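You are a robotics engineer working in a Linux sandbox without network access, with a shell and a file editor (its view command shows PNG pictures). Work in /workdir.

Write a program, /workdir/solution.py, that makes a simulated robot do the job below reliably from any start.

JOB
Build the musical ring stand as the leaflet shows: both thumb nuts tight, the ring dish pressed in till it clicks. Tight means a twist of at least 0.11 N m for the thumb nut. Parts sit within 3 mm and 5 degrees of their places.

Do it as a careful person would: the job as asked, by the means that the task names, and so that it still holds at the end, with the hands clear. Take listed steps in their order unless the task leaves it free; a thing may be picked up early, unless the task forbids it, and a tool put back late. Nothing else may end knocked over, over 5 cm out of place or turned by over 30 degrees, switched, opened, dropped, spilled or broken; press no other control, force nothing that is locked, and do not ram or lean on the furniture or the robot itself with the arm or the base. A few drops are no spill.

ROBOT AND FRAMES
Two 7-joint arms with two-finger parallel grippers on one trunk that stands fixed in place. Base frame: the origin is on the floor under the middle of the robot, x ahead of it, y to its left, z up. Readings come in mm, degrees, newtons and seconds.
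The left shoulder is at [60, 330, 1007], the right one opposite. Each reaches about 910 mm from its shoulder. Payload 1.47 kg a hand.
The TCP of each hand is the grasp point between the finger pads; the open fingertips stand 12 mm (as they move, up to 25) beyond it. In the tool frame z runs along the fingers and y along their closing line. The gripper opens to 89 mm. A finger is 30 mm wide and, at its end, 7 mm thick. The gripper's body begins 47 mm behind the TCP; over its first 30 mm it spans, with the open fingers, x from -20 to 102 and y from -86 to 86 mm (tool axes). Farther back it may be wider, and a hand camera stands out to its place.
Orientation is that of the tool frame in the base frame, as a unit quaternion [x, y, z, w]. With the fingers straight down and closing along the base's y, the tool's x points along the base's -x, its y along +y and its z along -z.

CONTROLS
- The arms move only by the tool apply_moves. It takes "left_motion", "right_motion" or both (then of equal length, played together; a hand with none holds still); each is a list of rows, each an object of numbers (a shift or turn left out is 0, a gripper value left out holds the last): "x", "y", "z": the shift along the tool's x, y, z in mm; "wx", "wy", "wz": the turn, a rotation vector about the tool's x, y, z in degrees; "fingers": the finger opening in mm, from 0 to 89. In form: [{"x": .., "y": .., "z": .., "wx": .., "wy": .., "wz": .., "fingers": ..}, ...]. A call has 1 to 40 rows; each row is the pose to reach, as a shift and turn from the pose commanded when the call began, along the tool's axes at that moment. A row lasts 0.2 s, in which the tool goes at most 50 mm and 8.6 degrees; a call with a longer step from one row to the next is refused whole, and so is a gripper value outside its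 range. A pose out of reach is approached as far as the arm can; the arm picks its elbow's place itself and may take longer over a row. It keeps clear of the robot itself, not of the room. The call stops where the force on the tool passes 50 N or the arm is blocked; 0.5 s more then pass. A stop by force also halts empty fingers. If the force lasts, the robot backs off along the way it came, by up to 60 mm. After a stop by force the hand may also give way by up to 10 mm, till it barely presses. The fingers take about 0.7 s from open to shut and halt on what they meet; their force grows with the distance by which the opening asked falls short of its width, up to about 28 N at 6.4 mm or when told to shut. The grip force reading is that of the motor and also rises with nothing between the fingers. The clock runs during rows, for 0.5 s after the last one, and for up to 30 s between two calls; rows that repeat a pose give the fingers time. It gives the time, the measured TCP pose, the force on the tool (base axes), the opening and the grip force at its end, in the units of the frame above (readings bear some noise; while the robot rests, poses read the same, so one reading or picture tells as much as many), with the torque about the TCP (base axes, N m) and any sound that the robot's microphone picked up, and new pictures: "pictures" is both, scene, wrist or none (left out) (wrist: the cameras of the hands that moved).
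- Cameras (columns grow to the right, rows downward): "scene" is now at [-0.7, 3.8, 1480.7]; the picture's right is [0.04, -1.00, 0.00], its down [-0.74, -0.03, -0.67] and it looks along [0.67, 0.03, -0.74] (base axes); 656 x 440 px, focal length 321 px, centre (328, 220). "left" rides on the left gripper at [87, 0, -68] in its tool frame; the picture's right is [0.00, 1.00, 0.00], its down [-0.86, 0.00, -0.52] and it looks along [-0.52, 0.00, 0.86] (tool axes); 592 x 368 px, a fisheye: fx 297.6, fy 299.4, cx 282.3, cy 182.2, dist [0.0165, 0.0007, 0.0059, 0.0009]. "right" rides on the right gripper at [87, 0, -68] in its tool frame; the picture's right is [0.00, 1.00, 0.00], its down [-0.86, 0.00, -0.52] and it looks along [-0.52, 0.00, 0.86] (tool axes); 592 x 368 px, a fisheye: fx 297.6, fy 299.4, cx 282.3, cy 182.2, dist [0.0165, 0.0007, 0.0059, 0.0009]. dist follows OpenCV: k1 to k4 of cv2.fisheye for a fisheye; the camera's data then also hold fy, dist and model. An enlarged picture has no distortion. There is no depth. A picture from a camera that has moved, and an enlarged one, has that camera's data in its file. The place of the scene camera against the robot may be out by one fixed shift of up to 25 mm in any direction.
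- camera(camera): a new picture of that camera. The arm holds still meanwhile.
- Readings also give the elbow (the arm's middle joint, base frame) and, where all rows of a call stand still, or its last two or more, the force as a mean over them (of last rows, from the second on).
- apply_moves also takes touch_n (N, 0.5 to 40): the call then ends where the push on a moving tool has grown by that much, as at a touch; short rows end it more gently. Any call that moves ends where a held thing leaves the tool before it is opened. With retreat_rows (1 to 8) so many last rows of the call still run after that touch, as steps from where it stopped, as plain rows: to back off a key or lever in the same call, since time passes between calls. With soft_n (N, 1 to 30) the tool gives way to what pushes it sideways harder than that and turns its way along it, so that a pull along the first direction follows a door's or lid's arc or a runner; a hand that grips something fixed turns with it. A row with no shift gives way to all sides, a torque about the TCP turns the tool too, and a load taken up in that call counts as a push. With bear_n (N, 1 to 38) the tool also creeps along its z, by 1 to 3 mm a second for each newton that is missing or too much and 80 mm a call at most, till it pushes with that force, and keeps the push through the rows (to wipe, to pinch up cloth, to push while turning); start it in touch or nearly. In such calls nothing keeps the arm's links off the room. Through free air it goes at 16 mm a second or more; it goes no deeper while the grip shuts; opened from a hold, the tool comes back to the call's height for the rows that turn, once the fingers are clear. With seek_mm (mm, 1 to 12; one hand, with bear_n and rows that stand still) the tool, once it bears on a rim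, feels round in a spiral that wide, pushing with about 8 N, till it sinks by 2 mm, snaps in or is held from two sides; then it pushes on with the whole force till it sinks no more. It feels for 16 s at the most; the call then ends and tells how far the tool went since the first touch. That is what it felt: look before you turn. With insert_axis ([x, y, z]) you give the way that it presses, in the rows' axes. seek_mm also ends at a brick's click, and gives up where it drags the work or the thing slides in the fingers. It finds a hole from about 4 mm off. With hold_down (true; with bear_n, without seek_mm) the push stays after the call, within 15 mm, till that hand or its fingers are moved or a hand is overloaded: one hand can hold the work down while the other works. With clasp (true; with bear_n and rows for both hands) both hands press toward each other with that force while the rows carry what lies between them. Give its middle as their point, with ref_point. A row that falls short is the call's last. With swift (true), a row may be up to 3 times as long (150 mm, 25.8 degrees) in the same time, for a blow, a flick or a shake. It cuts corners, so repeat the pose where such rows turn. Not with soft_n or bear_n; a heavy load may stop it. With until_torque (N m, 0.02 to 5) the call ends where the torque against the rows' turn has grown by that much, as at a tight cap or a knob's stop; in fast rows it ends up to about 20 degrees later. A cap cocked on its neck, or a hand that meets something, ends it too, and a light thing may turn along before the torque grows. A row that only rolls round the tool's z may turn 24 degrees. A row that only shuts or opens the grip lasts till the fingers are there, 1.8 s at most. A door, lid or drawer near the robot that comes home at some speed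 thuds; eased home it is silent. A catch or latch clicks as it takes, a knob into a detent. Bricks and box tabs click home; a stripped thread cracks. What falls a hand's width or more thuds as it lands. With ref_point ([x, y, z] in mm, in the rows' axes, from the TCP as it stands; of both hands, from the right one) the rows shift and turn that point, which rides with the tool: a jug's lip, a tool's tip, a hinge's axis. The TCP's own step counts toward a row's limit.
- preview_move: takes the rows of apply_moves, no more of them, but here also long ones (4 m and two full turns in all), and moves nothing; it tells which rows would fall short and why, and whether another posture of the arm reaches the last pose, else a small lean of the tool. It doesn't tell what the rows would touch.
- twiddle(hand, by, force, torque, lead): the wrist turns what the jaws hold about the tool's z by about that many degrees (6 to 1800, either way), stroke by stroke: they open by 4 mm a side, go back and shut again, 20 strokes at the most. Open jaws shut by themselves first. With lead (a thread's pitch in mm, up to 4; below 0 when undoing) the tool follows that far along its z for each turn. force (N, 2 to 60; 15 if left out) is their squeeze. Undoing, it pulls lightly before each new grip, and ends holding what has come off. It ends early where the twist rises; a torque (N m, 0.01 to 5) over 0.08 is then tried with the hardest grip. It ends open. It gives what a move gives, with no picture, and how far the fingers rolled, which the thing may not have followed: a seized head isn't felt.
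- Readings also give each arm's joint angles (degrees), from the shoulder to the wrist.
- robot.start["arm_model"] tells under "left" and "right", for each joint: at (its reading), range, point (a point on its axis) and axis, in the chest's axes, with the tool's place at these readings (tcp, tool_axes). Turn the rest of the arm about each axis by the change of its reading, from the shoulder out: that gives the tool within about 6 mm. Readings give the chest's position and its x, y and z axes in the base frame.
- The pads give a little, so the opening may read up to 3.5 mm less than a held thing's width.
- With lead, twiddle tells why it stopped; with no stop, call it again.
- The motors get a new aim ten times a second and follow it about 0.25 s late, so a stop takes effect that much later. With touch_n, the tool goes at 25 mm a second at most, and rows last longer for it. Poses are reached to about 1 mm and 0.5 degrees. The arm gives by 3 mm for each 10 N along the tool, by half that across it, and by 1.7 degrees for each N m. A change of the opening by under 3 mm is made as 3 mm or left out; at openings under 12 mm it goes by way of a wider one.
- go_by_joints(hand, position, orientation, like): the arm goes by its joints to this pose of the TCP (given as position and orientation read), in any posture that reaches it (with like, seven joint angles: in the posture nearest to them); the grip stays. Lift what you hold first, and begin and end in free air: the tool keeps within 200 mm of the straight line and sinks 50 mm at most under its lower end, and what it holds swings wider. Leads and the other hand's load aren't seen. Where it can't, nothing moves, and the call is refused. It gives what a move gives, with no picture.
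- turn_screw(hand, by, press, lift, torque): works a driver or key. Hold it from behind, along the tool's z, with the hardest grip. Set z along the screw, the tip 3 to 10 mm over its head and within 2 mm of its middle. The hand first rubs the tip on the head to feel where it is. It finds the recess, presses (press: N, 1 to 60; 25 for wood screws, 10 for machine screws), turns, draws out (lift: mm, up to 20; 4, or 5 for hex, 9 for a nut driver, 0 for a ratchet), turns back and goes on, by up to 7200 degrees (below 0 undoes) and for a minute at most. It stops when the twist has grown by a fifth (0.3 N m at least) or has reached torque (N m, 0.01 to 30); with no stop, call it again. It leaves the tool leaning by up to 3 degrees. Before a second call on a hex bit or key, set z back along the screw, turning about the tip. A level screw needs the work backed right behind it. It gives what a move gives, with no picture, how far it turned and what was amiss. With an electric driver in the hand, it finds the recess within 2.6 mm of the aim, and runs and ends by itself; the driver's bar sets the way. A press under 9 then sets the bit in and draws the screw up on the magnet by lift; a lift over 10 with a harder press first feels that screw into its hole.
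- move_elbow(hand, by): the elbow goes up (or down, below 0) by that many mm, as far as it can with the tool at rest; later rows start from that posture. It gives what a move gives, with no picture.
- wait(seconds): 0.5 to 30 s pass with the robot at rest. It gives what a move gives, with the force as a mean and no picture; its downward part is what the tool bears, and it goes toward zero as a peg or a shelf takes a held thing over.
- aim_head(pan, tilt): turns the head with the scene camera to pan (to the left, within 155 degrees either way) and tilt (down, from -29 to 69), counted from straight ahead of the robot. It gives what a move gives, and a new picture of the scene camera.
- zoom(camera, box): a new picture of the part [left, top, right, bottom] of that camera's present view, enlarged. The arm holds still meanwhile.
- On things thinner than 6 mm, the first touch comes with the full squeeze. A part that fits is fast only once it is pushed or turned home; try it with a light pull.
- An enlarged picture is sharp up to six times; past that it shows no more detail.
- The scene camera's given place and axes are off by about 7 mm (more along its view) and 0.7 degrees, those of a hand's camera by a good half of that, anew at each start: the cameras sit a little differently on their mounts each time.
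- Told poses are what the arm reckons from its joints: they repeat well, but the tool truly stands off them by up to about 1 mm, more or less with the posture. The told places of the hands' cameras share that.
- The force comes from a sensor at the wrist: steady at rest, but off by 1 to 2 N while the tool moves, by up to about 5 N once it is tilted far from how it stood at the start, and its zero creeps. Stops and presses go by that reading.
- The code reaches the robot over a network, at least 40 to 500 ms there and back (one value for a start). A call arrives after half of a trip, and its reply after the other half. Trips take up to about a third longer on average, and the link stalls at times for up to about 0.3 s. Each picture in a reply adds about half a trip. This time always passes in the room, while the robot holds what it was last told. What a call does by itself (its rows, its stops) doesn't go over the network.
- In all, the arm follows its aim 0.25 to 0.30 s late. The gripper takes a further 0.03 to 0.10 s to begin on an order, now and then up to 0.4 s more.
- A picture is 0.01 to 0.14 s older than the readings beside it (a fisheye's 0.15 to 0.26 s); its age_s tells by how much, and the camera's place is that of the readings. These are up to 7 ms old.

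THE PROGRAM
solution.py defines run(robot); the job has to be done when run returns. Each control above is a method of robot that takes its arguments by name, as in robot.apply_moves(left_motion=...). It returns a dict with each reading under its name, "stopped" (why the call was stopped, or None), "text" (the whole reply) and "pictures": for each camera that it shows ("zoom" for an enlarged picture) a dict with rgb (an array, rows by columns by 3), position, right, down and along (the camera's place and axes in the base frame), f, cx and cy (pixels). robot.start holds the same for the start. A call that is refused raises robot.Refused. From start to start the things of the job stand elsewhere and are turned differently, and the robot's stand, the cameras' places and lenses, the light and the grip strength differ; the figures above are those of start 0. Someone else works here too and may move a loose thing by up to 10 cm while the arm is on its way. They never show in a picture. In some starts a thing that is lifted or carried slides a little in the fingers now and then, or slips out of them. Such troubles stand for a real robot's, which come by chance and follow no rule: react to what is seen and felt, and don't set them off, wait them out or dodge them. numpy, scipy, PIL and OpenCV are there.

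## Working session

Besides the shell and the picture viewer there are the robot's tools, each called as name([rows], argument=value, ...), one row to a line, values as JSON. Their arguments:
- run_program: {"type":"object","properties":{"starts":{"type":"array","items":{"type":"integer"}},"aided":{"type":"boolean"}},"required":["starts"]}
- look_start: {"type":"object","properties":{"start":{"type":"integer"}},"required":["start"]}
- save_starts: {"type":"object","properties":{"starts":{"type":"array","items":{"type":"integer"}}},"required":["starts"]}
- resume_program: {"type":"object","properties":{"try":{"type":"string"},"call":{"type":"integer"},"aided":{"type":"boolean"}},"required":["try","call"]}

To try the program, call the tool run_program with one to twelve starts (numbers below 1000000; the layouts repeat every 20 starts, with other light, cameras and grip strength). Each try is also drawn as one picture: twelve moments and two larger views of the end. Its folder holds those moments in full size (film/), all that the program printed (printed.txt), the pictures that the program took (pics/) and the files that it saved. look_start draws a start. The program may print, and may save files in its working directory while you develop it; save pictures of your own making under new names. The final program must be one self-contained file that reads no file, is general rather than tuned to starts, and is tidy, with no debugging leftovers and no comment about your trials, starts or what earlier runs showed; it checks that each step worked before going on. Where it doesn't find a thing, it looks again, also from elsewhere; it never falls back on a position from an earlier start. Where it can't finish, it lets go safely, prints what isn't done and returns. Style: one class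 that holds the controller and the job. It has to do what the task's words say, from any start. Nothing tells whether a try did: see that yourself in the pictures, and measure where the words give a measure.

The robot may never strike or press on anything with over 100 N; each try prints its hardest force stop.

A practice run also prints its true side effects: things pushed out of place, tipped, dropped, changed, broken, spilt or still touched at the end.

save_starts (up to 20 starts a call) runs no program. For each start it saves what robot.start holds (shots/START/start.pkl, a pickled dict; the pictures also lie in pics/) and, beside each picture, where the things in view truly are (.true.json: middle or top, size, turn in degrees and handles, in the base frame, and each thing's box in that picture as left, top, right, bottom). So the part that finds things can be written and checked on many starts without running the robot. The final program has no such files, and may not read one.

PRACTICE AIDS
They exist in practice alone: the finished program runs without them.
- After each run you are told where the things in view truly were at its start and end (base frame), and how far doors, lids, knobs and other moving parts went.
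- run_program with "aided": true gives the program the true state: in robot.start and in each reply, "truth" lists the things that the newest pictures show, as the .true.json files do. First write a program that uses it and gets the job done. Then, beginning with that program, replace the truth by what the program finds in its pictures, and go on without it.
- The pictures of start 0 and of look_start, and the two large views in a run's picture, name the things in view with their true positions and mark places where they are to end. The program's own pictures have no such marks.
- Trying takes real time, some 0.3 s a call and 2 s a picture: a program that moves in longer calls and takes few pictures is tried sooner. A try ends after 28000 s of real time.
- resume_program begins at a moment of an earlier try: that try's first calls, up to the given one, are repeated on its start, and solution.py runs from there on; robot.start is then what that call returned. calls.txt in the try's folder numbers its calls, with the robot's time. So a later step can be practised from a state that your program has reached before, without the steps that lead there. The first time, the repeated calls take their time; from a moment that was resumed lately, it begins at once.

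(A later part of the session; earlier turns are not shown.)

```bash
cd /workdir; cat dev/p1_geo.py dev/p2_parts.py
```

```text
import functools
import itertools

import cv2
import numpy as np
from scipy import ndimage
from scipy.spatial import ConvexHull, distance_matrix
from scipy.spatial.transform import Rotation

X, Y, Z = np.eye(3)
RED, BRASS, WOOD, GREY, WHITE, CLEAR = range(6)


def turn(axis, degrees):
    return Rotation.from_rotvec(np.radians(degrees) * np.asarray(axis, float)).as_matrix()


def frame(position=(0, 0, 0), rotation=np.eye(3)):
    pose = np.eye(4)
    pose[:3, :3], pose[:3, 3] = rotation, position
    return pose


def flat(x, y, z, yaw=0.0):
    return frame((x, y, z), turn(Z, yaw))


def heading(pose):
    """The yaw of a pose's x axis."""
    return np.degrees(np.arctan2(pose[1, 0], pose[0, 0]))


def twist(step):
    """The pose of a shift (mm) and a rotation vector (degrees)."""
    return frame(step[:3], Rotation.from_rotvec(step[3:], degrees=True).as_matrix())


def untwist(pose):
    return np.r_[pose[:3, 3], Rotation.from_matrix(pose[:3, :3]).as_rotvec(degrees=True)]


def apply(pose, points):
    return np.asarray(points, float) @ pose[:3, :3].T + pose[:3, 3]


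inv = np.linalg.inv
norm = np.linalg.norm


def box(x0, x1, y0, y1, z0, z1):
    return np.array([(x, y, z) for x in (x0, x1) for y in (y0, y1) for z in (z0, z1)], float)


def ring(radius, z, x=0.0, y=0.0, sides=24):
    angle = (np.arange(sides) + 0.5) * 2 * np.pi / sides
    return np.c_[x + radius * np.cos(angle), y + radius * np.sin(angle), np.full(sides, z)]


def lathe(*profile, x=0.0, y=0.0, sides=24):
    """The corners of a convex solid of revolution, from its (radius, z) pairs."""
    return np.vstack([ring(radius, z, x, y, sides) for radius, z in profile])


def square(half, z, x=0.0, y=0.0):
    return ring(half * np.sqrt(2), z, x, y, 4)


def build_shape(solids, marks=(), spacing=2.0):
    """A part's model: convex solids with their colours, and outlines (with normals) on their faces."""
    edges, faces, hulls = [], [], []
    chance = np.random.default_rng(0)

    def add_edge(a, b, side_a, side_b, sharp):
        count = max(1, round(norm(b - a) / spacing))
        for share in (np.arange(count) + 0.5) / count:
            edges.append(np.r_[a + share * (b - a), (b - a) / norm(b - a), side_a, side_b, sharp])

    for points, colour in solids:
        hull = ConvexHull(points)
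        middle = points.mean(axis=0)
        hulls.append((np.unique(hull.equations.round(5), axis=0), middle, norm(points - middle, axis=1).max()))
        for i, (corners, neighbours) in enumerate(zip(hull.simplices, hull.neighbors)):
            normal = hull.equations[i, :3]
            for k, j in enumerate(neighbours):
                bend = normal @ hull.equations[j, :3]
                if j > i and bend < 0.9999:
                    add_edge(*points[np.delete(corners, k)], normal, hull.equations[j, :3], bend < 0.6)
            a, b, c = points[corners]
            count = chance.poisson(norm(np.cross(b - a, c - a)) / (8 * spacing ** 2))
            faces += [np.r_[mix @ points[corners], normal, colour] for mix in chance.dirichlet((1, 1, 1), count)]
    for outline, normal in marks:
        for a, b in zip(outline, np.roll(outline, -1, axis=0)):
            add_edge(a, b, normal, normal, True)
    return {"edges": np.array(edges), "faces": np.array(faces), "hulls": hulls,
            "solids": [points for points, _ in solids], "corners": np.vstack([points for points, _ in solids])}


def joined(pieces):
    """One model made of several, each given with its pose."""
    edges, faces, hulls, solids = [], [], [], []
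    for shape, pose in pieces:
        for rows, whole in ((shape["edges"], edges), (shape["faces"], faces)):
            directions = (rows[:, 3:-1].reshape(len(rows), -1, 3) @ pose[:3, :3].T).reshape(len(rows), -1)
            whole.append(np.c_[apply(pose, rows[:, :3]), directions, rows[:, -1]])
        hulls += [(planes @ inv(pose), apply(pose, middle), radius) for planes, middle, radius in shape["hulls"]]
        solids += [apply(pose, corners) for corners in shape["solids"]]
    return {"edges": np.vstack(edges), "faces": np.vstack(faces), "hulls": hulls, "solids": solids,
            "corners": np.vstack(solids)}


def hidden(points, eye, hulls, margin=-0.1):
    """Which points are screened from the eye by the hulls, grown by the margin."""
    screened = np.zeros(len(points), bool)
    rays = (points - eye) / norm(points - eye, axis=1)[:, None]
    for planes, middle, radius in hulls:
        near = ~screened & ((middle - eye) @ (middle - eye) - (rays @ (middle - eye)) ** 2 < (radius + 3) ** 2)
        outside = points[near] @ planes[:, :3].T + planes[:, 3] - margin
        rate = (eye - points[near]) @ planes[:, :3].T
        reach = -outside / np.where(np.abs(rate) < 1e-9, 1e-9, rate)
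        enter = np.where(rate <= -1e-9, reach, 0).max(axis=1, initial=0)
        screened[near] = enter < np.where(rate > -1e-9, reach, 1).min(axis=1, initial=1)
    return screened


def project(view, points):
    local = (np.asarray(points, float) - view["camera"][:3, 3]) @ view["camera"][:3, :3]
    return view["centre"] + view["f"] * local[..., :2] / np.maximum(local[..., 2:], 1.0)


def on_level(view, pixels, height):
    """Where the rays through the pixels meet a level plane."""
    pixels = np.atleast_2d(pixels)
    rays = np.c_[(pixels - view["centre"]) / view["f"], np.ones(len(pixels))] @ view["camera"][:3, :3].T
    eye = view["camera"][:3, 3]
    return eye + rays * ((height - eye[2]) / rays[:, 2:])


def sample(image, pixels):
    grid = np.ascontiguousarray(pixels, np.float32)
    return cv2.remap(image, grid, None, cv2.INTER_LINEAR, borderMode=cv2.BORDER_REPLICATE)


def in_sight(shape, pose, view, points):
    """Which of the part's points lie in the picture, screened neither by itself nor by anything known."""
    eye = view["camera"][:3, 3]
    world = apply(pose, points)
    pixels = project(view, world)
    seen = ((pixels > 3) & (pixels < np.array(view["image"].shape[1::-1]) - 4)).all(axis=1)
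    seen[seen] = ~hidden(points[seen], apply(inv(pose), eye), shape["hulls"])
    for screen, place, margin in view["screens"]:
        outline = project(view, apply(place, screen["corners"]))
        behind = seen & ((pixels > outline.min(axis=0) - 30) & (pixels < outline.max(axis=0) + 30)).all(axis=1)
        if behind.any():
            back = inv(place)
            seen[behind] = ~hidden(apply(back, world[behind]), apply(back, eye), screen["hulls"], margin)
    return seen


def visible_edges(shape, pose, view):
    """The part's edge points that show in a view, with their pixels and normals in the picture."""
    edges = shape["edges"]
    sight = apply(inv(pose), view["camera"][:3, 3]) - edges[:, :3]
    front_a, front_b = ((edges[:, k:k + 3] * sight).sum(axis=1) > 0 for k in (6, 9))
    edges = edges[np.where(edges[:, 12] > 0, front_a | front_b, front_a != front_b)]
    edges = edges[in_sight(shape, pose, view, edges[:, :3])]
    pixels = project(view, apply(pose, edges[:, :3]))
    along = project(view, apply(pose, edges[:, :3] + 0.1 * edges[:, 3:6])) - pixels
    return edges[:, :3], pixels, along[:, ::-1] * (1, -1) / np.maximum(norm(along, axis=1), 1e-9)[:, None]


def match_edges(view, pixels, normals, reach):
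    """For each pixel, how far along its normal the clearest nearby edge that runs the same way lies, and its strength."""
    steps = np.arange(-round(2 * reach) - 2, round(2 * reach) + 3) * 0.5
    line, aside = pixels[:, None] + steps[:, None] * normals[:, None], normals[:, None, ::-1] * (0.5, -0.5)
    one, other = sample(view["image"], line + aside), sample(view["image"], line - aside)
    profile = (one + other) / 2
    slope = norm(profile[:, 2:] - profile[:, :-2], axis=2)
    slope *= (slope ** 2 / (slope ** 2 + norm(one - other, axis=2)[:, 1:-1] ** 2 + 1e-6)) ** 4
    inner, steps = slope[:, 1:-1], steps[2:-2]
    peak = (inner >= slope[:, :-2]) & (inner >= slope[:, 2:])
    best = np.argmax(peak * np.sqrt(inner) * np.exp(-(steps / reach) ** 2), axis=1)
    rows = np.arange(len(best))
    before, top, after = (slope[rows, best + k] for k in range(3))
    fine = 0.25 * (after - before) / np.maximum(2 * top - before - after, 1e-6)
    return steps[best] + np.clip(fine, -0.25, 0.25), top * peak[rows, best]


def fit(shape, pose, views, spread, reach=4.0, axes=None):
    """Refines a part's pose on the edges in the views.

    The spread (mm and degrees, along and about the axes of a frame) tells how far it may be out; the reach
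    (mm) how far to look for edges. Gives the pose and the share of the edges that were found in place.
    """
    axes = pose if axes is None else axes
    within = inv(axes) @ pose
    free = np.diag(np.asarray(spread, float))[np.asarray(spread) > 0]
    state = np.zeros(len(free))
    share = 0.0
    for width in reach * np.array([1, 1, 0.7, 0.5, 0.35, 0.2, 0, 0]):
        now = axes @ twist(state @ free) @ within
        nudged = [axes @ twist(state @ free + 1e-3 * row) @ within for row in free]
        slopes, gaps, weights, found = [], [], [], []
        for view in views:
            points, pixels, normals = visible_edges(view.get("shape", shape), now, view)
            if len(points) < 8:
                continue
            scale = view["f"] / norm(now[:3, 3] - view["camera"][:3, 3])
            span = max(2.0, max(width, 0.6) * scale)
            gap, strength = match_edges(view, pixels, normals, span)
            slopes.append(np.stack([((project(view, apply(other, points)) - pixels) * normals).sum(axis=1) * 1e3
                                    for other in nudged], axis=1))
            gaps.append(gap)
            weights.append(np.c_[np.clip(strength / 6 - 0.3, 0, 1), np.full(len(gap), 0.3 * span)])
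            found.append((strength > 3) & (np.abs(gap) < max(1.3, 0.4 * scale)))
        if not gaps:
            return now, 0.0
        slopes, gaps, (clear, noise) = np.vstack(slopes), np.concatenate(gaps), np.vstack(weights).T
        step = np.zeros(len(free))
        for _ in range(6):
            weight = clear / (1 + ((gaps - slopes @ step) / noise) ** 2) / (10 * noise ** 2)
            step = np.linalg.solve((slopes.T * weight) @ slopes + np.eye(len(free)),
                                   (slopes.T * weight) @ gaps - state)
        state += step
        share = np.concatenate(found).mean()
    return axes @ twist(state @ free) @ within, share


def colour_maps(image, white):
    """How well each pixel suits each of the colours, from -1 to 1. A glare suits none and speaks against none."""
    red, green, blue = np.moveaxis(image / white, 2, 0)
    warmth, redness = (red - blue) / (red + 0.04), (red - green) / (red + 0.04)
    cream = cv2.GaussianBlur(warmth + 0.12 * green, (0, 0), 1)
    greyish = (np.abs(warmth) < 0.1) & (green > 0.5)
    cream -= np.median(cream[greyish]) if greyish.any() else 0.12

    def ramp(value, low, high):
        return np.clip(2 * (value - low) / (high - low) - 1, -1, 1)

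    reddish = ramp(redness - 0.52 * warmth, 0.015, 0.055)
    maps = {RED: reddish,
            BRASS: ramp(warmth - 1.7 * redness, 0.04, 0.18),
            WOOD: np.minimum(ramp(warmth, 0.15, 0.3), ramp(warmth - 1.7 * redness, 0, 0.05)),
            GREY: ramp(warmth, 0.35, 0.15),
            WHITE: np.min([ramp(cream, 0.02, 0.08), ramp(warmth, 0.3, 0.2), ramp(green, 0.4, 0.6), -reddish], axis=0),
            CLEAR: np.zeros_like(warmth)}
    return np.stack([maps[colour] * (image.min(axis=2) < 235) for colour in sorted(maps)]).astype(np.float32)


def edge_maps(view, slack, point):
    """How near each pixel is to an edge, for eight directions of its normal; the slack is in mm at a point."""
    blur = max(1, round(slack * view["f"] / norm(point - view["camera"][:3, 3])))
    if blur not in view["edge maps"]:
        across, down = (cv2.Sobel(view["image"], cv2.CV_32F, dx, 1 - dx, scale=0.125) for dx in (1, 0))
        whole = np.sqrt((across ** 2 + down ** 2).sum(axis=2)) + 1e-6
        strength = np.clip(whole / 5 - 0.3, 0, 1) * view.get("mask", 1)
        kernel = cv2.getStructuringElement(cv2.MORPH_ELLIPSE, (2 * round(blur * 0.6) + 1,) * 2)
        maps = []
        for angle in np.arange(8) * np.pi / 8:
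            aligned = norm(across * np.float32(np.cos(angle)) + down * np.float32(np.sin(angle)), axis=2) / whole
            maps.append(cv2.GaussianBlur(cv2.dilate(strength * aligned ** 8, kernel), (0, 0), blur * 0.6))
        view["edge maps"].clear()
        view["edge maps"][blur] = np.stack(maps)
    return view["edge maps"][blur]


def visible_faces(shape, pose, view):
    """The places and colours of the part's face points that show in a view."""
    faces = shape["faces"]
    sight = apply(inv(pose), view["camera"][:3, 3]) - faces[:, :3]
    faces = faces[((faces[:, 3:6] * sight).sum(axis=1) > 0.3 * norm(sight, axis=1)) & (faces[:, 6] != CLEAR)]
    faces = faces[::max(1, len(faces) // 200)]
    faces = faces[in_sight(shape, pose, view, faces[:, :3])]
    return apply(pose, faces[:, :3]), faces[:, 6].astype(int)


def look_up(maps, layers, pixels):
    columns = np.clip(np.rint(pixels[..., 0]).astype(int), 0, maps.shape[2] - 1)
    rows = np.clip(np.rint(pixels[..., 1]).astype(int), 0, maps.shape[1] - 1)
    return maps[layers, rows, columns]


def colour_agreement(shape, pose, view, shifts=np.zeros(3)):
    """How well a view's colours suit a part, for each of the shifts."""
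    spots, colours = visible_faces(shape, pose, view)
    return look_up(view["colours"], colours, project(view, spots + shifts[..., None, :])).sum(axis=-1) / max(1, len(spots))


def edge_agreement(shape, pose, view, shifts, slack):
    """How well a view's edges suit a part to within the slack (mm), for each of the shifts."""
    points, _, normals = visible_edges(shape, pose, view)
    some = slice(None, None, max(1, len(points) // 200))
    layers = np.rint(np.arctan2(normals[some, 1], normals[some, 0]) * 8 / np.pi).astype(int) % 8
    pixels = project(view, apply(pose, points[some]) + shifts[:, None])
    maps = edge_maps(view, slack, apply(pose, shape["corners"].mean(axis=0)))
    return look_up(maps, layers, pixels).sum(axis=1) / max(20, len(layers))


def sweep(shape, poses, views, shifts, slack):
    """Tries each pose at each shift (mm), and gives each at its best shift, the best first."""
    ranked = []
    for pose in poses:
        scores = sum(edge_agreement(shape, pose, view, shifts, slack) + 0.4 * colour_agreement(shape, pose, view, shifts)
                     for view in views)
        ranked.append((-scores.max(), frame(shifts[scores.argmax()]) @ pose))
    return [pose for _, pose in sorted(ranked, key=lambda entry: entry[0])]


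def locate(shape, pose, views, spread, axes):
    """Like fit, for a part that may be out by up to three times the spread."""
    counts = np.where(np.array(spread) >= 2, np.round(3 * np.array(spread) / (0.8, 0.8, 0.8, 3, 3, 3)), 0)
    lines = [np.linspace(-3 * size, 3 * size, int(2 * count + 1)) if count else [0] for size, count in zip(spread, counts)]
    shifts = np.array(list(itertools.product(*lines[:3]))) @ axes[:3, :3].T
    poses = [axes @ twist(np.r_[0, 0, 0, turns]) @ inv(axes) @ pose for turns in itertools.product(*lines[3:])]
    fits = [fit(shape, start, views, spread, 2.5, start @ inv(pose) @ axes)
            for start in (pose, sweep(shape, poses, views, shifts, 0.8)[0])]
    return fits[0] if fits[0][1] > fits[1][1] - 0.02 else fits[1]


def grid(radius, step, first=X, second=Y):
    """Shifts that fill a disc in the plane of two directions."""
    line = step * np.arange(-int(radius / step), int(radius / step) + 1)
    return np.array([a * first + b * second for a in line for b in line if np.hypot(a, b) <= radius])


TABLE = 740.0
PLINTH_TOP = 21.0
EAR = 4.0
TENON = 10.0
PILLAR_BODY = 55.0
STUDS = (-37.0, 37.0)
CORNERS = [(x, y) for x in (-58.0, 58.0) for y in (-43.0, 43.0)]


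def plinth_shape():
    studs = [(lathe((2.5, PLINTH_TOP), (2.5, 34), x=x, sides=12), GREY) for x in STUDS]
    return build_shape([(box(-75, 75, -60, 60, 3, PLINTH_TOP), RED), (box(-50, 50, -35, 35, 0, 3), CLEAR)] + studs,
                       [(square(5.5, PLINTH_TOP, x, y), Z) for x, y in CORNERS])


def movement_shape():
    drum = lathe((5.55, -9.6), (5.55, 22.1))[:, [2, 0, 1]] + (0, 14.6, 13.8)
    return build_shape([(box(-46, 46, -9.7, 9.7, 0, EAR), GREY), (box(-23.5, 23.5, -21, 21, 0, 7.4), GREY),
                        (box(-20, 21.5, -20.6, -8.6, 7.4, 16.1), GREY), (lathe((5.8, 7.4), (5.8, 18.3)), BRASS),
                        (lathe((6.45, 7.4), (6.45, 19), x=-16.6, y=13.5), GREY), (drum, BRASS)],
                       [(ring(3.5, EAR, x, sides=16), Z) for x in STUDS] + [(ring(4.6, 18.3), Z)]
                       + [(ring(2.65, 17.6, x, -14.6, 12), Z) for x in (-10, 13)], spacing=1.5)


def nut_shape():
    return build_shape([(lathe((7, 0), (7, 16)), BRASS), (lathe((10.4, 16), (10.4, 27)), BRASS)],
                       [(ring(4.15, 27), Z), (ring(4.15, 0), -Z)], spacing=1.0)


def pillar_shape():
    top = TENON + PILLAR_BODY
    posts = [(np.vstack([square(2.93, TENON, x, y), square(2.93, top - 3, x, y), square(1.78, top, x, y)]), BRASS)
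             for x in (-5.57, 5.57) for y in (-5.57, 5.57)]
    return build_shape(posts + [(box(-4.5, 4.5, -4.5, 4.5, TENON, top), BRASS),
                                (np.vstack([square(3, 0), square(5, 2), square(5, TENON)]), BRASS),
                                (lathe((3, top), (3, 75), (0.95, 77), sides=12), BRASS)], spacing=1.5)


def pane_shape(length):
    half, bar = length / 2, 5.5
    return build_shape([(box(-half, bar - half, -2, 2, 0, 54), BRASS), (box(half - bar, half, -2, 2, 0, 54), BRASS),
                        (box(bar - half, half - bar, -2, 2, 54 - bar, 54), BRASS),
                        (box(bar - half, half - bar, -2, 2, 0, bar), BRASS),
                        (box(bar - half, half - bar, -1.9, 1.9, bar, 54 - bar), CLEAR)])


def cover_shape():
    return build_shape([(box(-73, 73, -58, 58, 0, 8), RED), (lathe((13.8, 8), (13.8, 22)), BRASS)],
                       [(ring(4.2, 8, x, y, 12), Z) for x, y in CORNERS] + [(ring(5.5, 22, sides=16), Z)])


def dish_shape():
    return build_shape([(lathe((1, 0), (2.5, 2.5), (2.5, 71), sides=12), CLEAR),
                        (lathe((10, 71), (27, 74), (27.5, 76), sides=36), WHITE),
                        (lathe((27.5, 76), (27.5, 78.3), sides=36), BRASS),
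                        (lathe((7.7, 78.3), (7.9, 94.7), (3.2, 118), (1.8, 120)), WHITE)], spacing=1.5)


def block_shape(length, width, height):
    return build_shape([(box(-length / 2, length / 2, -width / 2, width / 2, 0, height), WOOD)], spacing=3)


def describe(shape, colour, middle, size, rests, twins):
    """A kind of part: its shape, the colour to look for, where that lies and how wide.

    Each way of resting is a rotation vector with the range of yaws that look different. The twins are the
    turns about its middle that leave the part looking the same.
    """
    poses, middle = [], np.array(middle, float)
    for tip, yaws in rests:
        pose = twist(np.r_[0, 0, 0, tip]) @ frame(-middle)
        pose[2, 3] += TABLE - apply(pose, shape["corners"])[:, 2].min()
        poses.append((pose, yaws))
    return {**shape, "colour": colour, "middle": middle, "size": size, "rests": poses, "sketches": {},
            "twins": np.array([frame(middle) @ twist(np.r_[0, 0, 0, twin]) @ frame(-middle) for twin in twins])}


def spins(step):
    return np.outer(range(0, 360, step), Z)


LEVEL = [(0 * Y, 180)]
PANE_RESTS = [(tip, 360) for tip in (0 * Y, 90 * Y, -90 * Y, 90 * X, -90 * X)]
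PANE_TWINS = [0 * Z, 180 * Z, 180 * X, 180 * Y]
KINDS = {
    "plinth": describe(plinth_shape(), RED, (0, 0, 21), 120, LEVEL, spins(180)),
    "cover": describe(cover_shape(), RED, (0, 0, 8), 120, LEVEL, spins(180)),
    "pane holder": describe(block_shape(220, 105, 18), WOOD, (0, 0, 18), 200, LEVEL, spins(360)),
    "pillar holder": describe(block_shape(270, 60, 34), WOOD, (0, 0, 34), 240, LEVEL, spins(360)),
    "movement": describe(movement_shape(), BRASS, (4, 9, 17), 36, [(0 * Y, 360)], spins(360)),
    "nut": describe(nut_shape(), BRASS, (0, 0, 13.5), 22, [(77.5 * Y, 360), (0 * Y, 0), (180 * Y, 0)], spins(2)),
    "dish": describe(dish_shape(), WHITE, (0, 0, 77), 90, [(121 * Y, 360), (72 * Y, 360)], spins(2)),
    "pillar": describe(pillar_shape(), BRASS, (0, 0, 38), 40, [(90 * Y, 360), (0 * Y, 90)], spins(90)),
    "long pane": describe(pane_shape(105), BRASS, (0, 0, 27), 90, PANE_RESTS, PANE_TWINS),
    "short pane": describe(pane_shape(75), BRASS, (0, 0, 27), 75, PANE_RESTS, PANE_TWINS),
}
RACKS = {
    "pane holder": {"long pane 1": flat(-45, 22, 7), "long pane 2": flat(-45, -22, 7),
                    "short pane 1": flat(82.4, 0, 7, 90), "short pane 2": flat(42.3, 0, 7, 90)},
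    "pillar holder": {f"pillar {k + 1}": flat(-110.5 + 46 * k, 0, 24) for k in range(4)},
}
LOOSE = ["plinth", "cover", "pane holder", "pillar holder", "movement", "nut 1", "nut 2", "dish"]


def kind_of(name):
    return name.rstrip(" 1234")


def model(name):
    return KINDS[kind_of(name)]
```

```bash
cd /workdir; cat dev/p3_find.py
```

```text
SIGHTS = np.array([(np.sqrt(1 - z * z) * np.cos(2.4 * k), np.sqrt(1 - z * z) * np.sin(2.4 * k), z)
                   for k, z in enumerate(np.linspace(-0.997, 0.997, 320))])


def unexplained(view, margin):
    """A mask of the picture: what lies more than the margin (pixels) from all that is known to be in it."""
    mask = np.ones(view["image"].shape[:2], np.uint8)
    for shape, pose, _ in view["screens"]:
        for corners in shape["solids"]:
            if apply(inv(view["camera"]) @ pose, corners)[:, 2].min() < 5:
                continue
            outline = cv2.convexHull(np.clip(project(view, apply(pose, corners)), -5000, 5000).astype(np.int32))
            cv2.fillConvexPoly(mask, outline, 0)
            cv2.polylines(mask, [outline], True, 0, 2 * margin)
    return mask > 0


def outlines(view):
    """The picture's edges: the shares of each that run upright and level, and their product."""
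    across, down = (cv2.Sobel(view["image"], cv2.CV_32F, dx, 1 - dx, scale=0.125) for dx in (1, 0))
    tensor = np.stack([(across * across).sum(axis=2), (down * down).sum(axis=2), (across * down).sum(axis=2)])
    whole = tensor[0] + tensor[1] + 1e-6
    return tensor / whole * np.clip(np.sqrt(whole) / 3 - 1, 0, 1)


def novelty(view, open_table):
    """The view without the edges and colours of known things, nor those that lie beyond the open table."""
    clear = unexplained({**view, "screens": view["hands"]}, 4)
    mask = clear.astype(np.uint8)
    for shape, pose, _ in view["screens"][len(view["hands"]):]:
        radius = round(3 * view["f"] / norm(pose[:3, 3] - view["camera"][:3, 3]))
        for pixel in visible_edges(shape, pose, {**view, "screens": []})[1]:
            cv2.circle(mask, pixel.round().astype(int).tolist(), radius, 0, -1)
    rows, columns = np.indices(mask.shape)
    mask = np.float32(mask * open_table(on_level(view, np.c_[columns.ravel(), rows.ravel()], TABLE)).reshape(mask.shape))
    clear = np.pad(np.float32(clear[2:-2, 2:-2]), 2)[None]
    return {**view, "mask": mask, "clear": clear, "colours": view["colours"] * mask, "edge maps": {}}


def camera_facing(kind, sight):
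    """A view of a part, in its own frame, from a direction and with nothing in the way."""
    return {"camera": frame(kind["middle"] + 400 * sight, Rotation.align_vectors([-sight], [Z])[0].as_matrix()),
            "f": 400, "centre": 300, "image": np.empty((600, 600, 0)), "screens": []}


def surround(kind, camera, points, normals):
    """Points just outside a part's outline, beside its edge points; all is in the part's frame."""
    eye, aside = camera[:3, 3], 3 * normals @ camera[:3, :2].T
    beside = np.vstack([points + aside, points - aside])
    return beside[~hidden(eye + 3 * (beside - eye), eye, kind["hulls"], 1.5)]


def sketch(kind, index):
    """Samples of what shows of a part from one of the sights: edges, coloured faces and what surrounds it."""
    if index not in kind["sketches"]:
        view = camera_facing(kind, SIGHTS[index])
        points, _, normals = visible_edges(kind, np.eye(4), view)
        spots, colours = visible_faces(kind, np.eye(4), view)
        beside = surround(kind, view["camera"], points, normals)
        groups = (np.c_[points, normals @ view["camera"][:3, :2].T], np.c_[spots, np.outer(colours, X)], np.c_[beside, beside])
        kind["sketches"][index] = np.float32(np.vstack([rows[np.linspace(0, len(rows) - 1, count).astype(int)]
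                                                        for rows, count in zip(groups, (64, 24, 24))]))
    return kind["sketches"][index]


def appraise(kind, poses, views, slack):
    """How well the views suit a part at each of many poses, to within the slack (mm)."""
    sums, counts = np.zeros((2, len(poses), 112), np.float32)
    middles = poses[:, :3, :3] @ kind["middle"] + poses[:, :3, 3]
    for view in views:
        shown = (np.abs(project(view, middles) - view["centre"]) < view["centre"] + 30).all(axis=1)
        if not shown.any():
            continue
        local = np.float32(inv(view["camera"]) @ poses[shown])
        sights = ((view["camera"][:3, 3] - middles[shown])[:, None] @ poses[shown, :3, :3])[:, 0]
        indices, which = np.unique((sights @ SIGHTS.T).argmax(axis=1), return_inverse=True)
        rows = np.array([sketch(kind, index) for index in indices])[which]
        back = np.ascontiguousarray(local[:, :3, :3].transpose(0, 2, 1))
        points, normals = rows[..., :3] @ back + local[:, None, :3, 3], rows[:, :64, 3:] @ back
        pixels = np.float32(view["centre"]) + np.float32(view["f"]) * points[..., :2] / points[..., 2:]
        layers = np.rint(np.arctan2(normals[..., 1], normals[..., 0]) * np.float32(8 / np.pi)).astype(int) % 8
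        edges = look_up(edge_maps(view, slack, middles[shown].mean(axis=0)), layers, pixels[:, :64])
        inside = look_up(view["colours"], rows[:, 64:88, 3].astype(int), pixels[:, 64:88])
        outside = np.maximum(0, look_up(view["colours"], kind["colour"], pixels[:, 88:]))
        clear = look_up(view["clear"], 0, pixels)
        sums[shown] += np.hstack([edges, 0.5 * inside, -0.7 * outside]) * clear
        counts[shown] += clear
    return (np.add.reduceat(sums, (0, 64, 88), axis=1) / (np.add.reduceat(counts, (0, 64, 88), axis=1) + (24, 9, 9))).sum(axis=1)


def guesses(kind, views, places, upset, chance, count=40000):
    """Random poses of a part at some of the places, most of them where the views show something new."""
    evidence, weights = np.zeros(len(places)), np.full(len(places), 1e-3)
    for view in views:
        signs = edge_maps(view, 1, places.mean(axis=0)).max(axis=0) + 2 * (view["colours"][kind["colour"]] > 0.5)
        blur = kind["size"] / 4 * view["f"] / norm(places.mean(axis=0) - view["camera"][:3, 3])
        pixels = project(view, places)
        weight = look_up(view["clear"], 0, pixels)
        evidence += weight * np.log(look_up(cv2.GaussianBlur(np.float32(signs), (0, 0), blur)[None], 0, pixels) + 0.01)
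        weights += weight
    odds = np.exp(3 * evidence / weights) * np.minimum(weights, 1) ** 3
    middles = chance.choice(places, count, p=odds / odds.sum()) + chance.uniform(-2.5, 2.5, (count, 3))
    rests = np.array([rest for rest, _ in kind["rests"]])[chance.integers(len(kind["rests"]), size=count)]
    leans = chance.choice((0, 15, 120), (count, 1)) * upset
    turns = (Rotation.from_rotvec(np.outer(chance.uniform(0, 360, count), Z), True)
             * Rotation.from_rotvec(chance.normal(size=(count, 3)) * leans, True))
    middles[:, 2] = np.where(leans[:, 0] > 0, middles[:, 2], rests[:, 2] @ np.r_[kind["middle"], 1])
    poses = np.tile(np.eye(4), (count, 1, 1))
    poses[:, :3, :3] = turns.as_matrix() @ rests[:, :3, :3]
    poses[:, :3, 3] = middles - poses[:, :3, :3] @ kind["middle"]
    return poses


def variations(kind, poses, slack, upset, chance):
    """The poses, each shifted a little and turned about one of its points; now and then it is turned far."""
    count, reach = len(poses), norm(kind["corners"] - kind["middle"], axis=1).max()
    pivots = np.where(chance.random((count, 1)) < 0.5, kind["middle"], chance.choice(kind["edges"][:, :3], count))
    pivots = (poses[:, :3, :3] @ pivots[..., None])[..., 0] + poses[:, :3, 3]
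    tipped = upset & (chance.random(count) < 0.7)
    steps = chance.normal(size=(count, 6)) * slack * np.repeat((1, 70 / reach), 3) * (chance.random((count, 6)) < 0.5)
    steps[~tipped, 2:5] = 0
    axes = np.where(tipped[:, None], poses[np.arange(count), :3, chance.integers(3, size=count)], Z)
    far = np.where(chance.random(count) < 0.5, chance.choice((-90, 90, 180), count), chance.normal(size=count) * 30)
    turns = Rotation.from_rotvec(steps[:, 3:] + axes * (far * (chance.random(count) < 0.25))[:, None], True).as_matrix()
    change = np.tile(np.eye(4), (count, 1, 1))
    change[:, :3, :3], change[:, :3, 3] = turns, steps[:, :3] + pivots - (turns @ pivots[..., None])[..., 0]
    return change @ poses


def distinct(kind, poses, size):
    """The poses but for those that are much like an earlier one, going by the part's middle and its spread."""
    spread = np.cov(kind["faces"][:, :3].T)
    turns = poses[:, :3, :3]
    lean = turns @ (kind["faces"][:, :3].mean(axis=0) - kind["middle"])
    marks = np.c_[turns @ kind["middle"] + poses[:, :3, 3], 3 * lean,
                  (turns @ spread @ turns.transpose(0, 2, 1)).reshape(-1, 9) / np.sqrt(np.trace(spread))]
    apart, kept = distance_matrix(marks, marks) > size, []
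    for k in range(len(poses)):
        if apart[k, kept].all():
            kept.append(k)
    return poses[kept]


def candidates(kind, views, places, upset):
    """A few poses of a part, resting or (if it may be upset) any at all, that suit what is new in the views."""
    chance, outline = np.random.default_rng(0), kind["corners"][ConvexHull(kind["corners"]).vertices]

    def judged(poses, slack):
        poses[:, 2, 3] += np.maximum(0, TABLE - 2 - (poses[:, 2, :3] @ outline.T + poses[:, 2, 3:]).min(axis=1))
        return np.concatenate([appraise(kind, some, views, slack) for some in np.array_split(poses, len(poses) // 2000 + 1)])

    slacks = np.geomspace(np.clip(kind["size"] / 12, 2.5, 7), 1.2, 4)
    poses = guesses(kind, views, places, upset, chance, 50000 if upset else 15000)
    scores, rounds = judged(poses, slacks[0]), 5 if upset else 2
    for slack, count in zip(np.repeat(slacks, rounds), np.geomspace(200, 5, 4 * rounds).astype(int)):
        seeds = distinct(kind, poses[np.argsort(-scores)[:1000]], kind["size"] / 6)[:count]
        trials = variations(kind, np.repeat(seeds, 1000 * rounds // count, axis=0), slack, upset, chance)
        trials = trials.reshape(len(seeds), -1, 4, 4)
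        trials[:, 0] = seeds
        scores = judged(trials.reshape(-1, 4, 4), slack).reshape(len(seeds), -1)
        poses, scores = trials[np.arange(len(seeds)), scores.argmax(axis=1)], scores.max(axis=1)
    return list(poses)


def likeness(kind, pose, view, share):
    """How surely a view shows a part at a fitted pose (1 or more is sure), and how much of the part it shows."""
    camera = inv(pose) @ view["camera"]
    sight = camera[:3, 3] - kind["middle"]
    points, _, normals = visible_edges(kind, pose, view)
    whole = visible_edges(kind, np.eye(4), camera_facing(kind, sight / norm(sight)))[0]
    sureness = share + 0.4 * colour_agreement(kind, pose, view)
    if "new colours" in view and len(points):
        beside = project(view, apply(pose, surround(kind, camera, points, normals)))
        sureness -= 0.6 * np.maximum(0, look_up(view["new colours"], kind["colour"], beside)).sum() / (len(beside) + 1)
    return sureness, len(points) / len(whole)


def verify(kind, pose, views, spread):
    """How surely the views together show a part near a pose, and the pose fitted to them."""
    pose = fit(kind, pose, views, spread, 3, frame(apply(pose, kind["middle"])))[0]
    singles = [(view, *fit(kind, pose, [view], (1, 1, 1, 0, 0, 0), 2)) for view in views]
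    sureness, showing = np.transpose([likeness(kind, single, view, share) for view, single, share in singles])
    return sureness @ showing / max(showing.sum(), 0.8), pose


def recognise(kind, views, open_table, places, upset, hints=()):
    """The pose of a part, at one of the places or near one of the hints, that the views show most surely."""
    fresh = [novelty(view, open_table) for view in views]
    poses = candidates(kind, fresh, places, upset)
    views = [{**view, "new colours": new["colours"]} for view, new in zip(views, fresh)]
    results = [verify(kind, pose, views, (3, 3, 3, 4, 4, 4) if upset else (3, 3, 0.5, 0, 0, 4)) for pose in poses]
    results += [verify(kind, pose, views, (1.5, 1.5, 2, 1.5, 1.5, 1.5)) for pose in hints]
    return max(results, key=lambda result: result[0])


def righted(kind, pose):
    """The twin of a pose that stands most upright; made exact if it is near a way of resting on the table."""
    pose = max(pose @ kind["twins"], key=lambda twin: twin[2, 2] - 0.1 * twin[2, 0])
    for (rest, _), twin in itertools.product(kind["rests"], pose @ kind["twins"]):
        change = twin @ inv(rest)
        level = flat(*apply(twin, kind["middle"])[:2], 0, heading(change)) @ rest
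        if change[2, 2] > np.cos(np.radians(4)) and abs(apply(twin, kind["middle"])[2] - apply(rest, kind["middle"])[2]) < 4:
            return level
    return pose


def is_resting(kind, pose):
    return any((np.abs(pose[2] - rest[2]) < (0.001, 0.001, 0.001, 3)).all() for rest, _ in kind["rests"])


def table_edge(views, axis, positions, span):
    """The first position (along x or y) where a straight edge runs over the whole span of the other axis."""
    along = np.linspace(*span, 80)
    layers = [(cv2.dilate(outlines(view)[1 - axis], np.ones((3, 3))), unexplained(view, 3)) for view in views]
    for position, slant in itertools.product(positions, (0, -0.01, 0.01, -0.025, 0.025, -0.04, 0.04)):
        line = np.full((len(along), 3), TABLE)
        line[:, axis], line[:, 1 - axis] = position + slant * (along - along.mean()), along
        met = []
        for view, (edges, free) in zip(views, layers):
            column, row = np.rint(project(view, line)).astype(int).T
            inside = (np.minimum(column, row) >= 0) & (column < free.shape[1]) & (row < free.shape[0])
            met += list(edges[row[inside], column[inside]][free[row[inside], column[inside]]])
        if len(met) > 30 and np.mean(met) > 0.7:
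            return line[:, axis].max()
    return None
```

```bash
cd /workdir; cat dev/p4_arm.py
```

```text
HANDS = {"left": 1, "right": -1}
DOWN = np.diag([-1.0, 1.0, -1.0])
MOUNT = frame((86.6, 0, -67.8), turn(Y, -31.1) @ turn(Z, 90))


def downward(yaw, tilt=0.0):
    """A tool that points down, tilted toward its camera's side; at yaw 0 the camera is on the -x side."""
    return turn(Z, yaw) @ DOWN @ turn(Y, tilt)


def other_hand(hand):
    return "left" if hand == "right" else "right"


def camera_over(x, y, height, tilt):
    """The pose of a tilted tool that has its camera at a height over a point of the table."""
    rotation = downward(180, tilt)
    return frame((x, y, TABLE + height) - rotation @ MOUNT[:3, 3], rotation)


def camera_on(spot, distance, rotation):
    """The pose of a tool, turned as given, whose camera looks straight at a spot from a distance."""
    return frame(spot - rotation @ apply(MOUNT, distance * Z), rotation)


def fingertip(opening):
    """How far the fingertips stand beyond the TCP."""
    return np.sqrt(54.5 ** 2 - (opening / 2 - 9.1) ** 2) - 29.37


def finger_plate(half, inner, outer, tip, radius):
    """A plate of a finger, with rounded corners at its tip."""
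    corner = [(half - radius + radius * np.cos(a), tip - radius + radius * np.sin(a)) for a in np.radians(range(0, 91, 18))]
    return np.array([(side * x, y, z) for x, z in corner + [(half, tip - 45)] for side in (-1, 1) for y in (inner, outer)])


@functools.lru_cache(None)
def fingers_shape(opening):
    """The ends of the fingers as the hand's camera sees them."""
    tip, solids = fingertip(opening), []
    for side in (-1, 1):
        face, seam, back = side * (opening / 2 + np.array([0, 2.06, 7.03]))
        solids += [finger_plate(14.64, face, seam, tip - 1.48, 2.8), finger_plate(15.78, seam, back, tip, 3.94)]
    shape = build_shape([(solid + (1, 0, 0), GREY) for solid in solids], spacing=0.7)
    edges = shape["edges"]
    return {**shape, "edges": edges[edges[:, 2] > tip - np.where(np.abs(edges[:, 1]) < opening / 2 + 2.5, 35, 12)]}


@functools.lru_cache(None)
def hand_shape(opening, whole=True):
    """The room that the hand (or only what its camera sees of it) takes up, with points all over it."""
    tip, gap, solids = fingertip(opening), opening / 2, []
    for side in (-1, 1):
        solids += [finger_plate(15.8, side * gap, side * (gap + 7.1), tip, 3.9),
                   np.vstack([box(-16, 16, side * gap, side * (gap + 7.1), tip - 12, tip - 11),
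                              box(-16, 16, side * gap, side * (gap + 16), tip - 60, tip - 22)])]
    fingers = build_shape([(solid, GREY) for solid in solids], spacing=4)
    solids = [np.vstack([box(-9, 9, side * gap, side * (gap + 17), tip - 42, tip - 41),
                         box(-9, 9, side * gap, side * (gap + 48), tip - 77, tip - 70), box(-9, 9, 0, side * 51, -82, -80)])
              for side in (-1, 1)]
    solids += [np.vstack([box(-21, 21, -50, 50, -48, -47), box(-37, 37, -45, 45, -152, -151)])]
    if whole:
        solids += [box(-55, -30, -16, 16, -116, -80), box(68, 108, -14, 14, -98, -63), lathe((53, -295), (53, -152), sides=12),
                   np.vstack([box(70, 85, -6, 6, -98, -85), box(30, 36, -6, 6, -130, -112)])]
    body = build_shape([(solid, GREY) for solid in solids], spacing=6)
    return {**joined([(fingers, np.eye(4)), (body, np.eye(4))]),
            "fine": np.vstack([fingers[key][:, :3] for key in ("edges", "faces", "corners")]),
            "coarse": np.vstack([body[key][:, :3] for key in ("edges", "faces", "corners")])}


def forward(arm, joints):
    """The tool's pose for rows of joint angles, with a point on each joint's axis, and the axes."""
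    pose, points, axes = np.tile(np.eye(4), (len(joints), 1, 1)), [], []
    for angles, at, point, axis in zip(joints.T, arm["at"], arm["point"], arm["axis"]):
        points.append(pose[:, :3, :3] @ point + pose[:, :3, 3])
        axes.append(pose[:, :3, :3] @ axis)
        step = np.tile(np.eye(4), (len(joints), 1, 1))
        step[:, :3, :3] = Rotation.from_rotvec(np.outer(angles - at, axis), degrees=True).as_matrix()
        step[:, :3, 3] = point - step[:, :3, :3] @ point
        pose = pose @ step
    return pose @ arm["tool"], np.stack(points, axis=1), np.stack(axes, axis=1)


def solve(arm, poses, seeds=None):
    """Joint angles with the elbow up for each pose, and how strained they are (infinite if out of reach)."""
    if seeds is None:
        seeds = np.tile([0, 10, 0, 100, 0, 70, 0.0], (len(poses), 1))
        seeds[:, 0] = np.degrees(np.arctan2(*(poses[:, :2, 3] - arm["point"][0][:2]).T[::-1])) * arm["axis"][0][2]
    joints = np.array(seeds, float)
    for count in range(32):
        now, points, axes = forward(arm, joints)
        shift = (poses[:, :3, 3] - now[:, :3, 3]) / 300
        swing = np.cross(now[:, :3, 2], poses[:, :3, 2])
        error = np.c_[shift, swing]
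        spins = axes - (axes @ now[:, :3, 2:3]) * now[:, None, :3, 2]
        slopes = np.concatenate([np.cross(axes, now[:, None, :3, 3] - points) / 300, spins], axis=2)
        ease = np.radians(joints) * (0, 0, -0.4, 0, 0, 0, 0) * (count < 24)
        wanted = error - (ease[:, None] @ slopes)[:, 0]
        step = ease + (slopes @ np.linalg.solve(slopes.transpose(0, 2, 1) @ slopes + 1e-3 * np.eye(6), wanted[..., None]))[..., 0]
        joints += np.degrees(step * np.minimum(1, 0.4 / np.abs(step).max(axis=1, initial=1e-9))[:, None])
    roll = np.arctan2(*((poses[:, :3, 0] * now[:, :3, k]).sum(axis=1) for k in (1, 0)))
    joints[:, 6] += np.degrees(roll) * (arm["axis"][6] @ arm["tool"][:3, 2])
    joints = (joints + 180) % 360 - 180
    room = np.minimum(joints - arm["range"][:, 0], arm["range"][:, 1] - joints)
    strain = (np.maximum(0, 1 - room / (60, 30, 60, 60, 80, 40, 60)) ** 2).sum(axis=1)
    return joints, np.where((norm(error, axis=1) < 0.004) & (room.min(axis=1) > 10), strain, np.inf)


def raised(poses, height):
    return frame((0, 0, height)) @ poses


def backed(poses, distance):
    return poses @ frame((0, 0, -distance))


def hovering(poses):
    """Where the tool waits, with the part in its camera's view, before it goes to a grasp."""
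    return raised(backed(poses, 45), 55)


def pinch(point, yaw, tilt, width, depth, offset, cost, final=True):
    """A grasp in a part's frame: the pads take the point at a depth from their tips, and off their middle."""
    pose = frame(point, downward(yaw, tilt)) @ frame((-offset, 0, depth - fingertip(width)))
    return {"pose": pose, "width": width, "contact": frame(point, pose[:3, :3]), "cost": cost, "final": final, "dive": 0}


def from_above(x, floor, yaws, tilts, width, cost=0.0, final=True):
    """Grasps of an upright part, in which the fingers reach down to the floor height."""
    grasps = []
    for yaw, tilt in itertools.product(yaws, tilts):
        grasp = pinch((x, 0, floor + 5), yaw, tilt, width, 5, -8 * np.sign(tilt), cost + abs(tilt) / 25, final)
        lowest = apply(grasp["pose"], finger_plate(15.8, 0, 1, fingertip(width), 3.9))[:, 2].min()
        grasps.append({**grasp, "pose": raised(grasp["pose"], floor - lowest)})
    return grasps


def carried_over(base, grasps, **changes):
    """Grasps that are given in a base frame, in the part's frame."""
    return [{**grasp, "pose": base @ grasp["pose"], "contact": base @ grasp["contact"], **changes} for grasp in grasps]


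def from_aside(height, tilts, width, depth, offsets, cost=0.0, final=True):
    """Grasps of a part that lies on its side, across its axis."""
    return [pinch((0, 0, height), yaw, tilt, width, depth, offset, cost + abs(offset) / 30, final)
            for yaw in (0, 180) for size in tilts for tilt in (size, -size) for offset in offsets]


def for_shifting(kind, yaws, offsets):
    """Grasps straight down on a part that lies in its first way of resting, good only for putting it elsewhere."""
    rest, grasps = KINDS[kind]["rests"][0][0], []
    for yaw, offset in itertools.product(yaws, offsets):
        across = downward(yaw)[:, 1]
        spread = apply(rest, KINDS[kind]["corners"]) @ across
        middle = across * (spread.max() + spread.min()) / 2 + (0, 0, TABLE + 7)
        grasps.append(pinch(middle, yaw, 0, np.ptp(spread), 5, offset, 3.0 + abs(offset) / 10, False))
    return carried_over(inv(rest), grasps)


def either_way(*sizes):
    return sorted({sign * size for size in sizes for sign in (1, -1)})


def pane_grasps(length):
    """Grasps of a pane by its faces and, for when it lies flat, by two of its edges."""
    grasps = from_above(0, 36, SIDES, either_way(0, 15, 30, 45, 60, 75), 4)
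    for x in either_way(length / 4):
        grasps += from_above(x, 36, SIDES, either_way(0, 20, 40), 4, 1.0)
    edges = [grasp for x in either_way(0, length / 4) for grasp in from_above(x, 0, SIDES, either_way(0, 15, 30, 45), 54, 1 + abs(x) / 20)]
    if length + GAPE < 89:
        edges += from_above(0, 0, (90, 270), either_way(0, 15, 30, 45), length, 1.0)
    for tip in (90, -90):
        grasps += carried_over(frame((0, 0, 27), turn(X, tip)), edges, final=False, dive=2.2)
    return grasps


def pillar_grasps():
    """Grasps of a pillar from its top and, for when it lies, from its side."""
    grasps = from_above(0, 40, (0, 90, 180, 270), either_way(0, 15, 30), 17)
    for height in (50, 35):
        grasps += carried_over(frame((0, 0, height), turn(Y, -90)), from_above(0, -6.5, SIDES, either_way(0, 15, 30, 45), 17, 1.0))
    return grasps


def dish_grasps():
    """Grasps of the cone that keep the fingers just off the dish, and grasps of the spindle to shift it by."""
    grasps = from_above(0, 80.5, SIDES, either_way(0, 15, 30, 45), 15.8)
    for yaw, tilt in itertools.product(SIDES, either_way(60, 75, 90)):
        grasp = pinch((0, 0, 90), yaw, tilt, 15.8, 6, 0, abs(abs(tilt) - 75) / 60)
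        lowest = apply(grasp["pose"], finger_plate(15.8, 0, 1, fingertip(15.8), 3.9))[:, 2].min()
        grasps.append({**grasp, "pose": raised(grasp["pose"], 80.5 - lowest)})
    return grasps + from_aside(48, (90, 110, 130, 150), 5, 7, (0,), 1.0, False)


GAPE = 11
SIDES, ROUND = (0, 180), range(0, 360, 30)
GRASPS = {
    "plinth": from_above(0, PLINTH_TOP + 2.5, (90, 270), (0, 10, -10, 20, -20, 30), 79)
    + [grasp for x in STUDS for grasp in from_above(x, PLINTH_TOP + 2, range(0, 360, 15), (15, 30, 45), 5, 2.0)],
    "movement": from_above(0, 1.6, SIDES, (0, 10, -10, 20, -20, 30, 40), 42)
    + carried_over(flat(0, 6, 0), from_above(0, 5.2, (90, 270), either_way(0, 15, 30, 45), 46.5, 2.0, False)),
    "nut": from_above(0, 19.5, ROUND, (0,), 21.1) + from_aside(21.5, range(20, 81, 10), 21.1, 7, (-8, -4, 0, 4, 8), 0, False)
    + from_aside(4, (150, 165, 180), 14, 5, (-5, 0, 5), 1.0, False) + for_shifting("nut", ROUND, (-11, 0, 11)),
    "pillar": pillar_grasps(),
    "long pane": pane_grasps(105),
    "short pane": pane_grasps(75),
    "cover": from_above(0, 10, ROUND, (0, 15, 30, 45, -15), 27.6),
    "dish": dish_grasps(),
}


def pane_pinches(length):
    return ([((x, 0, z), Y, 4) for x in either_way(0, length / 2 - 6) for z in (6, 27, 48)]
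            + [((x, 0, 27), Z, 54) for x in either_way(length / 2 - 10)])


PINCHES = {
    "plinth": [((x, y, 12), Z, 18) for x, y in ((0, 50), (0, -50), (65, 0), (-65, 0))],
    "movement": [((x, 0, 4), Y, 42) for x in either_way(0, 15)] + [((x, 0, 3), Y, 19.4) for x in either_way(34)]
    + [((0, y, z), X, 47) for y in either_way(15) for z in (4, 8)] + [((x, 0, 2), Z, 4) for x in either_way(32)],
    "nut": [((0, 0, z), axis, width) for z, width in ((5, 14), (21.5, 21.1)) for axis in (X, Y)] + [((0, 0, 13.5), Z, 27)],
    "pillar": [((0, 0, z), axis, 17) for z in (15, 26, 38, 50, 60) for axis in (X, Y)] + [((0, 0, 38.5), Z, 77)],
    "long pane": pane_pinches(105),
    "short pane": pane_pinches(75),
    "cover": [((0, 0, 17), turn(Z, yaw) @ Y, 27.6) for yaw in range(0, 180, 30)]
    + [((x, y, 4), Z, 8) for x, y in ((0, 46), (0, -46), (61, 0), (-61, 0))],
    "dish": [((0, 0, z), Y, 5) for z in (20, 35, 50, 62)] + [((0, 0, 90), Y, 15.8), ((0, 0, 76.5), Y, 55)]
    + [((x, y, 75.5), Z, 5.5) for x, y, _ in ring(21, 0, sides=6)],
}


def makeshift_grasps(kind):
    """Grasps from every side on each line (point, direction, width) along which a part can be pinched."""
    grasps, middle = [], KINDS[kind]["corners"].mean(axis=0)
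    for point, axis, width in PINCHES[kind]:
        base = frame(point, Rotation.align_vectors([axis], [Y])[0].as_matrix())
        grasps += carried_over(base, [pinch((0, 0, 0), yaw, tilt, width, depth, offset,
                                            norm(point - middle) / 15 + abs(offset) / 8 + 6 / depth, False)
                                      for yaw in SIDES for tilt in np.arange(0, 360, 7.5)
                                      for depth, offset in ((7, 0), (3, 0), (5, 10), (5, -10))])
    return grasps


def encloses(grasp, points):
    """Whether the hand, open or shut, keeps off the part whose surface the points cover."""
    local = apply(inv(grasp["pose"]), points)
    return not any((local @ planes[:, :3].T + planes[:, 3] < -0.8).all(axis=1).any() for gape in (1, GAPE)
                   for planes, _, _ in hand_shape(min(89, round(grasp["width"]) + gape))["hulls"])
```

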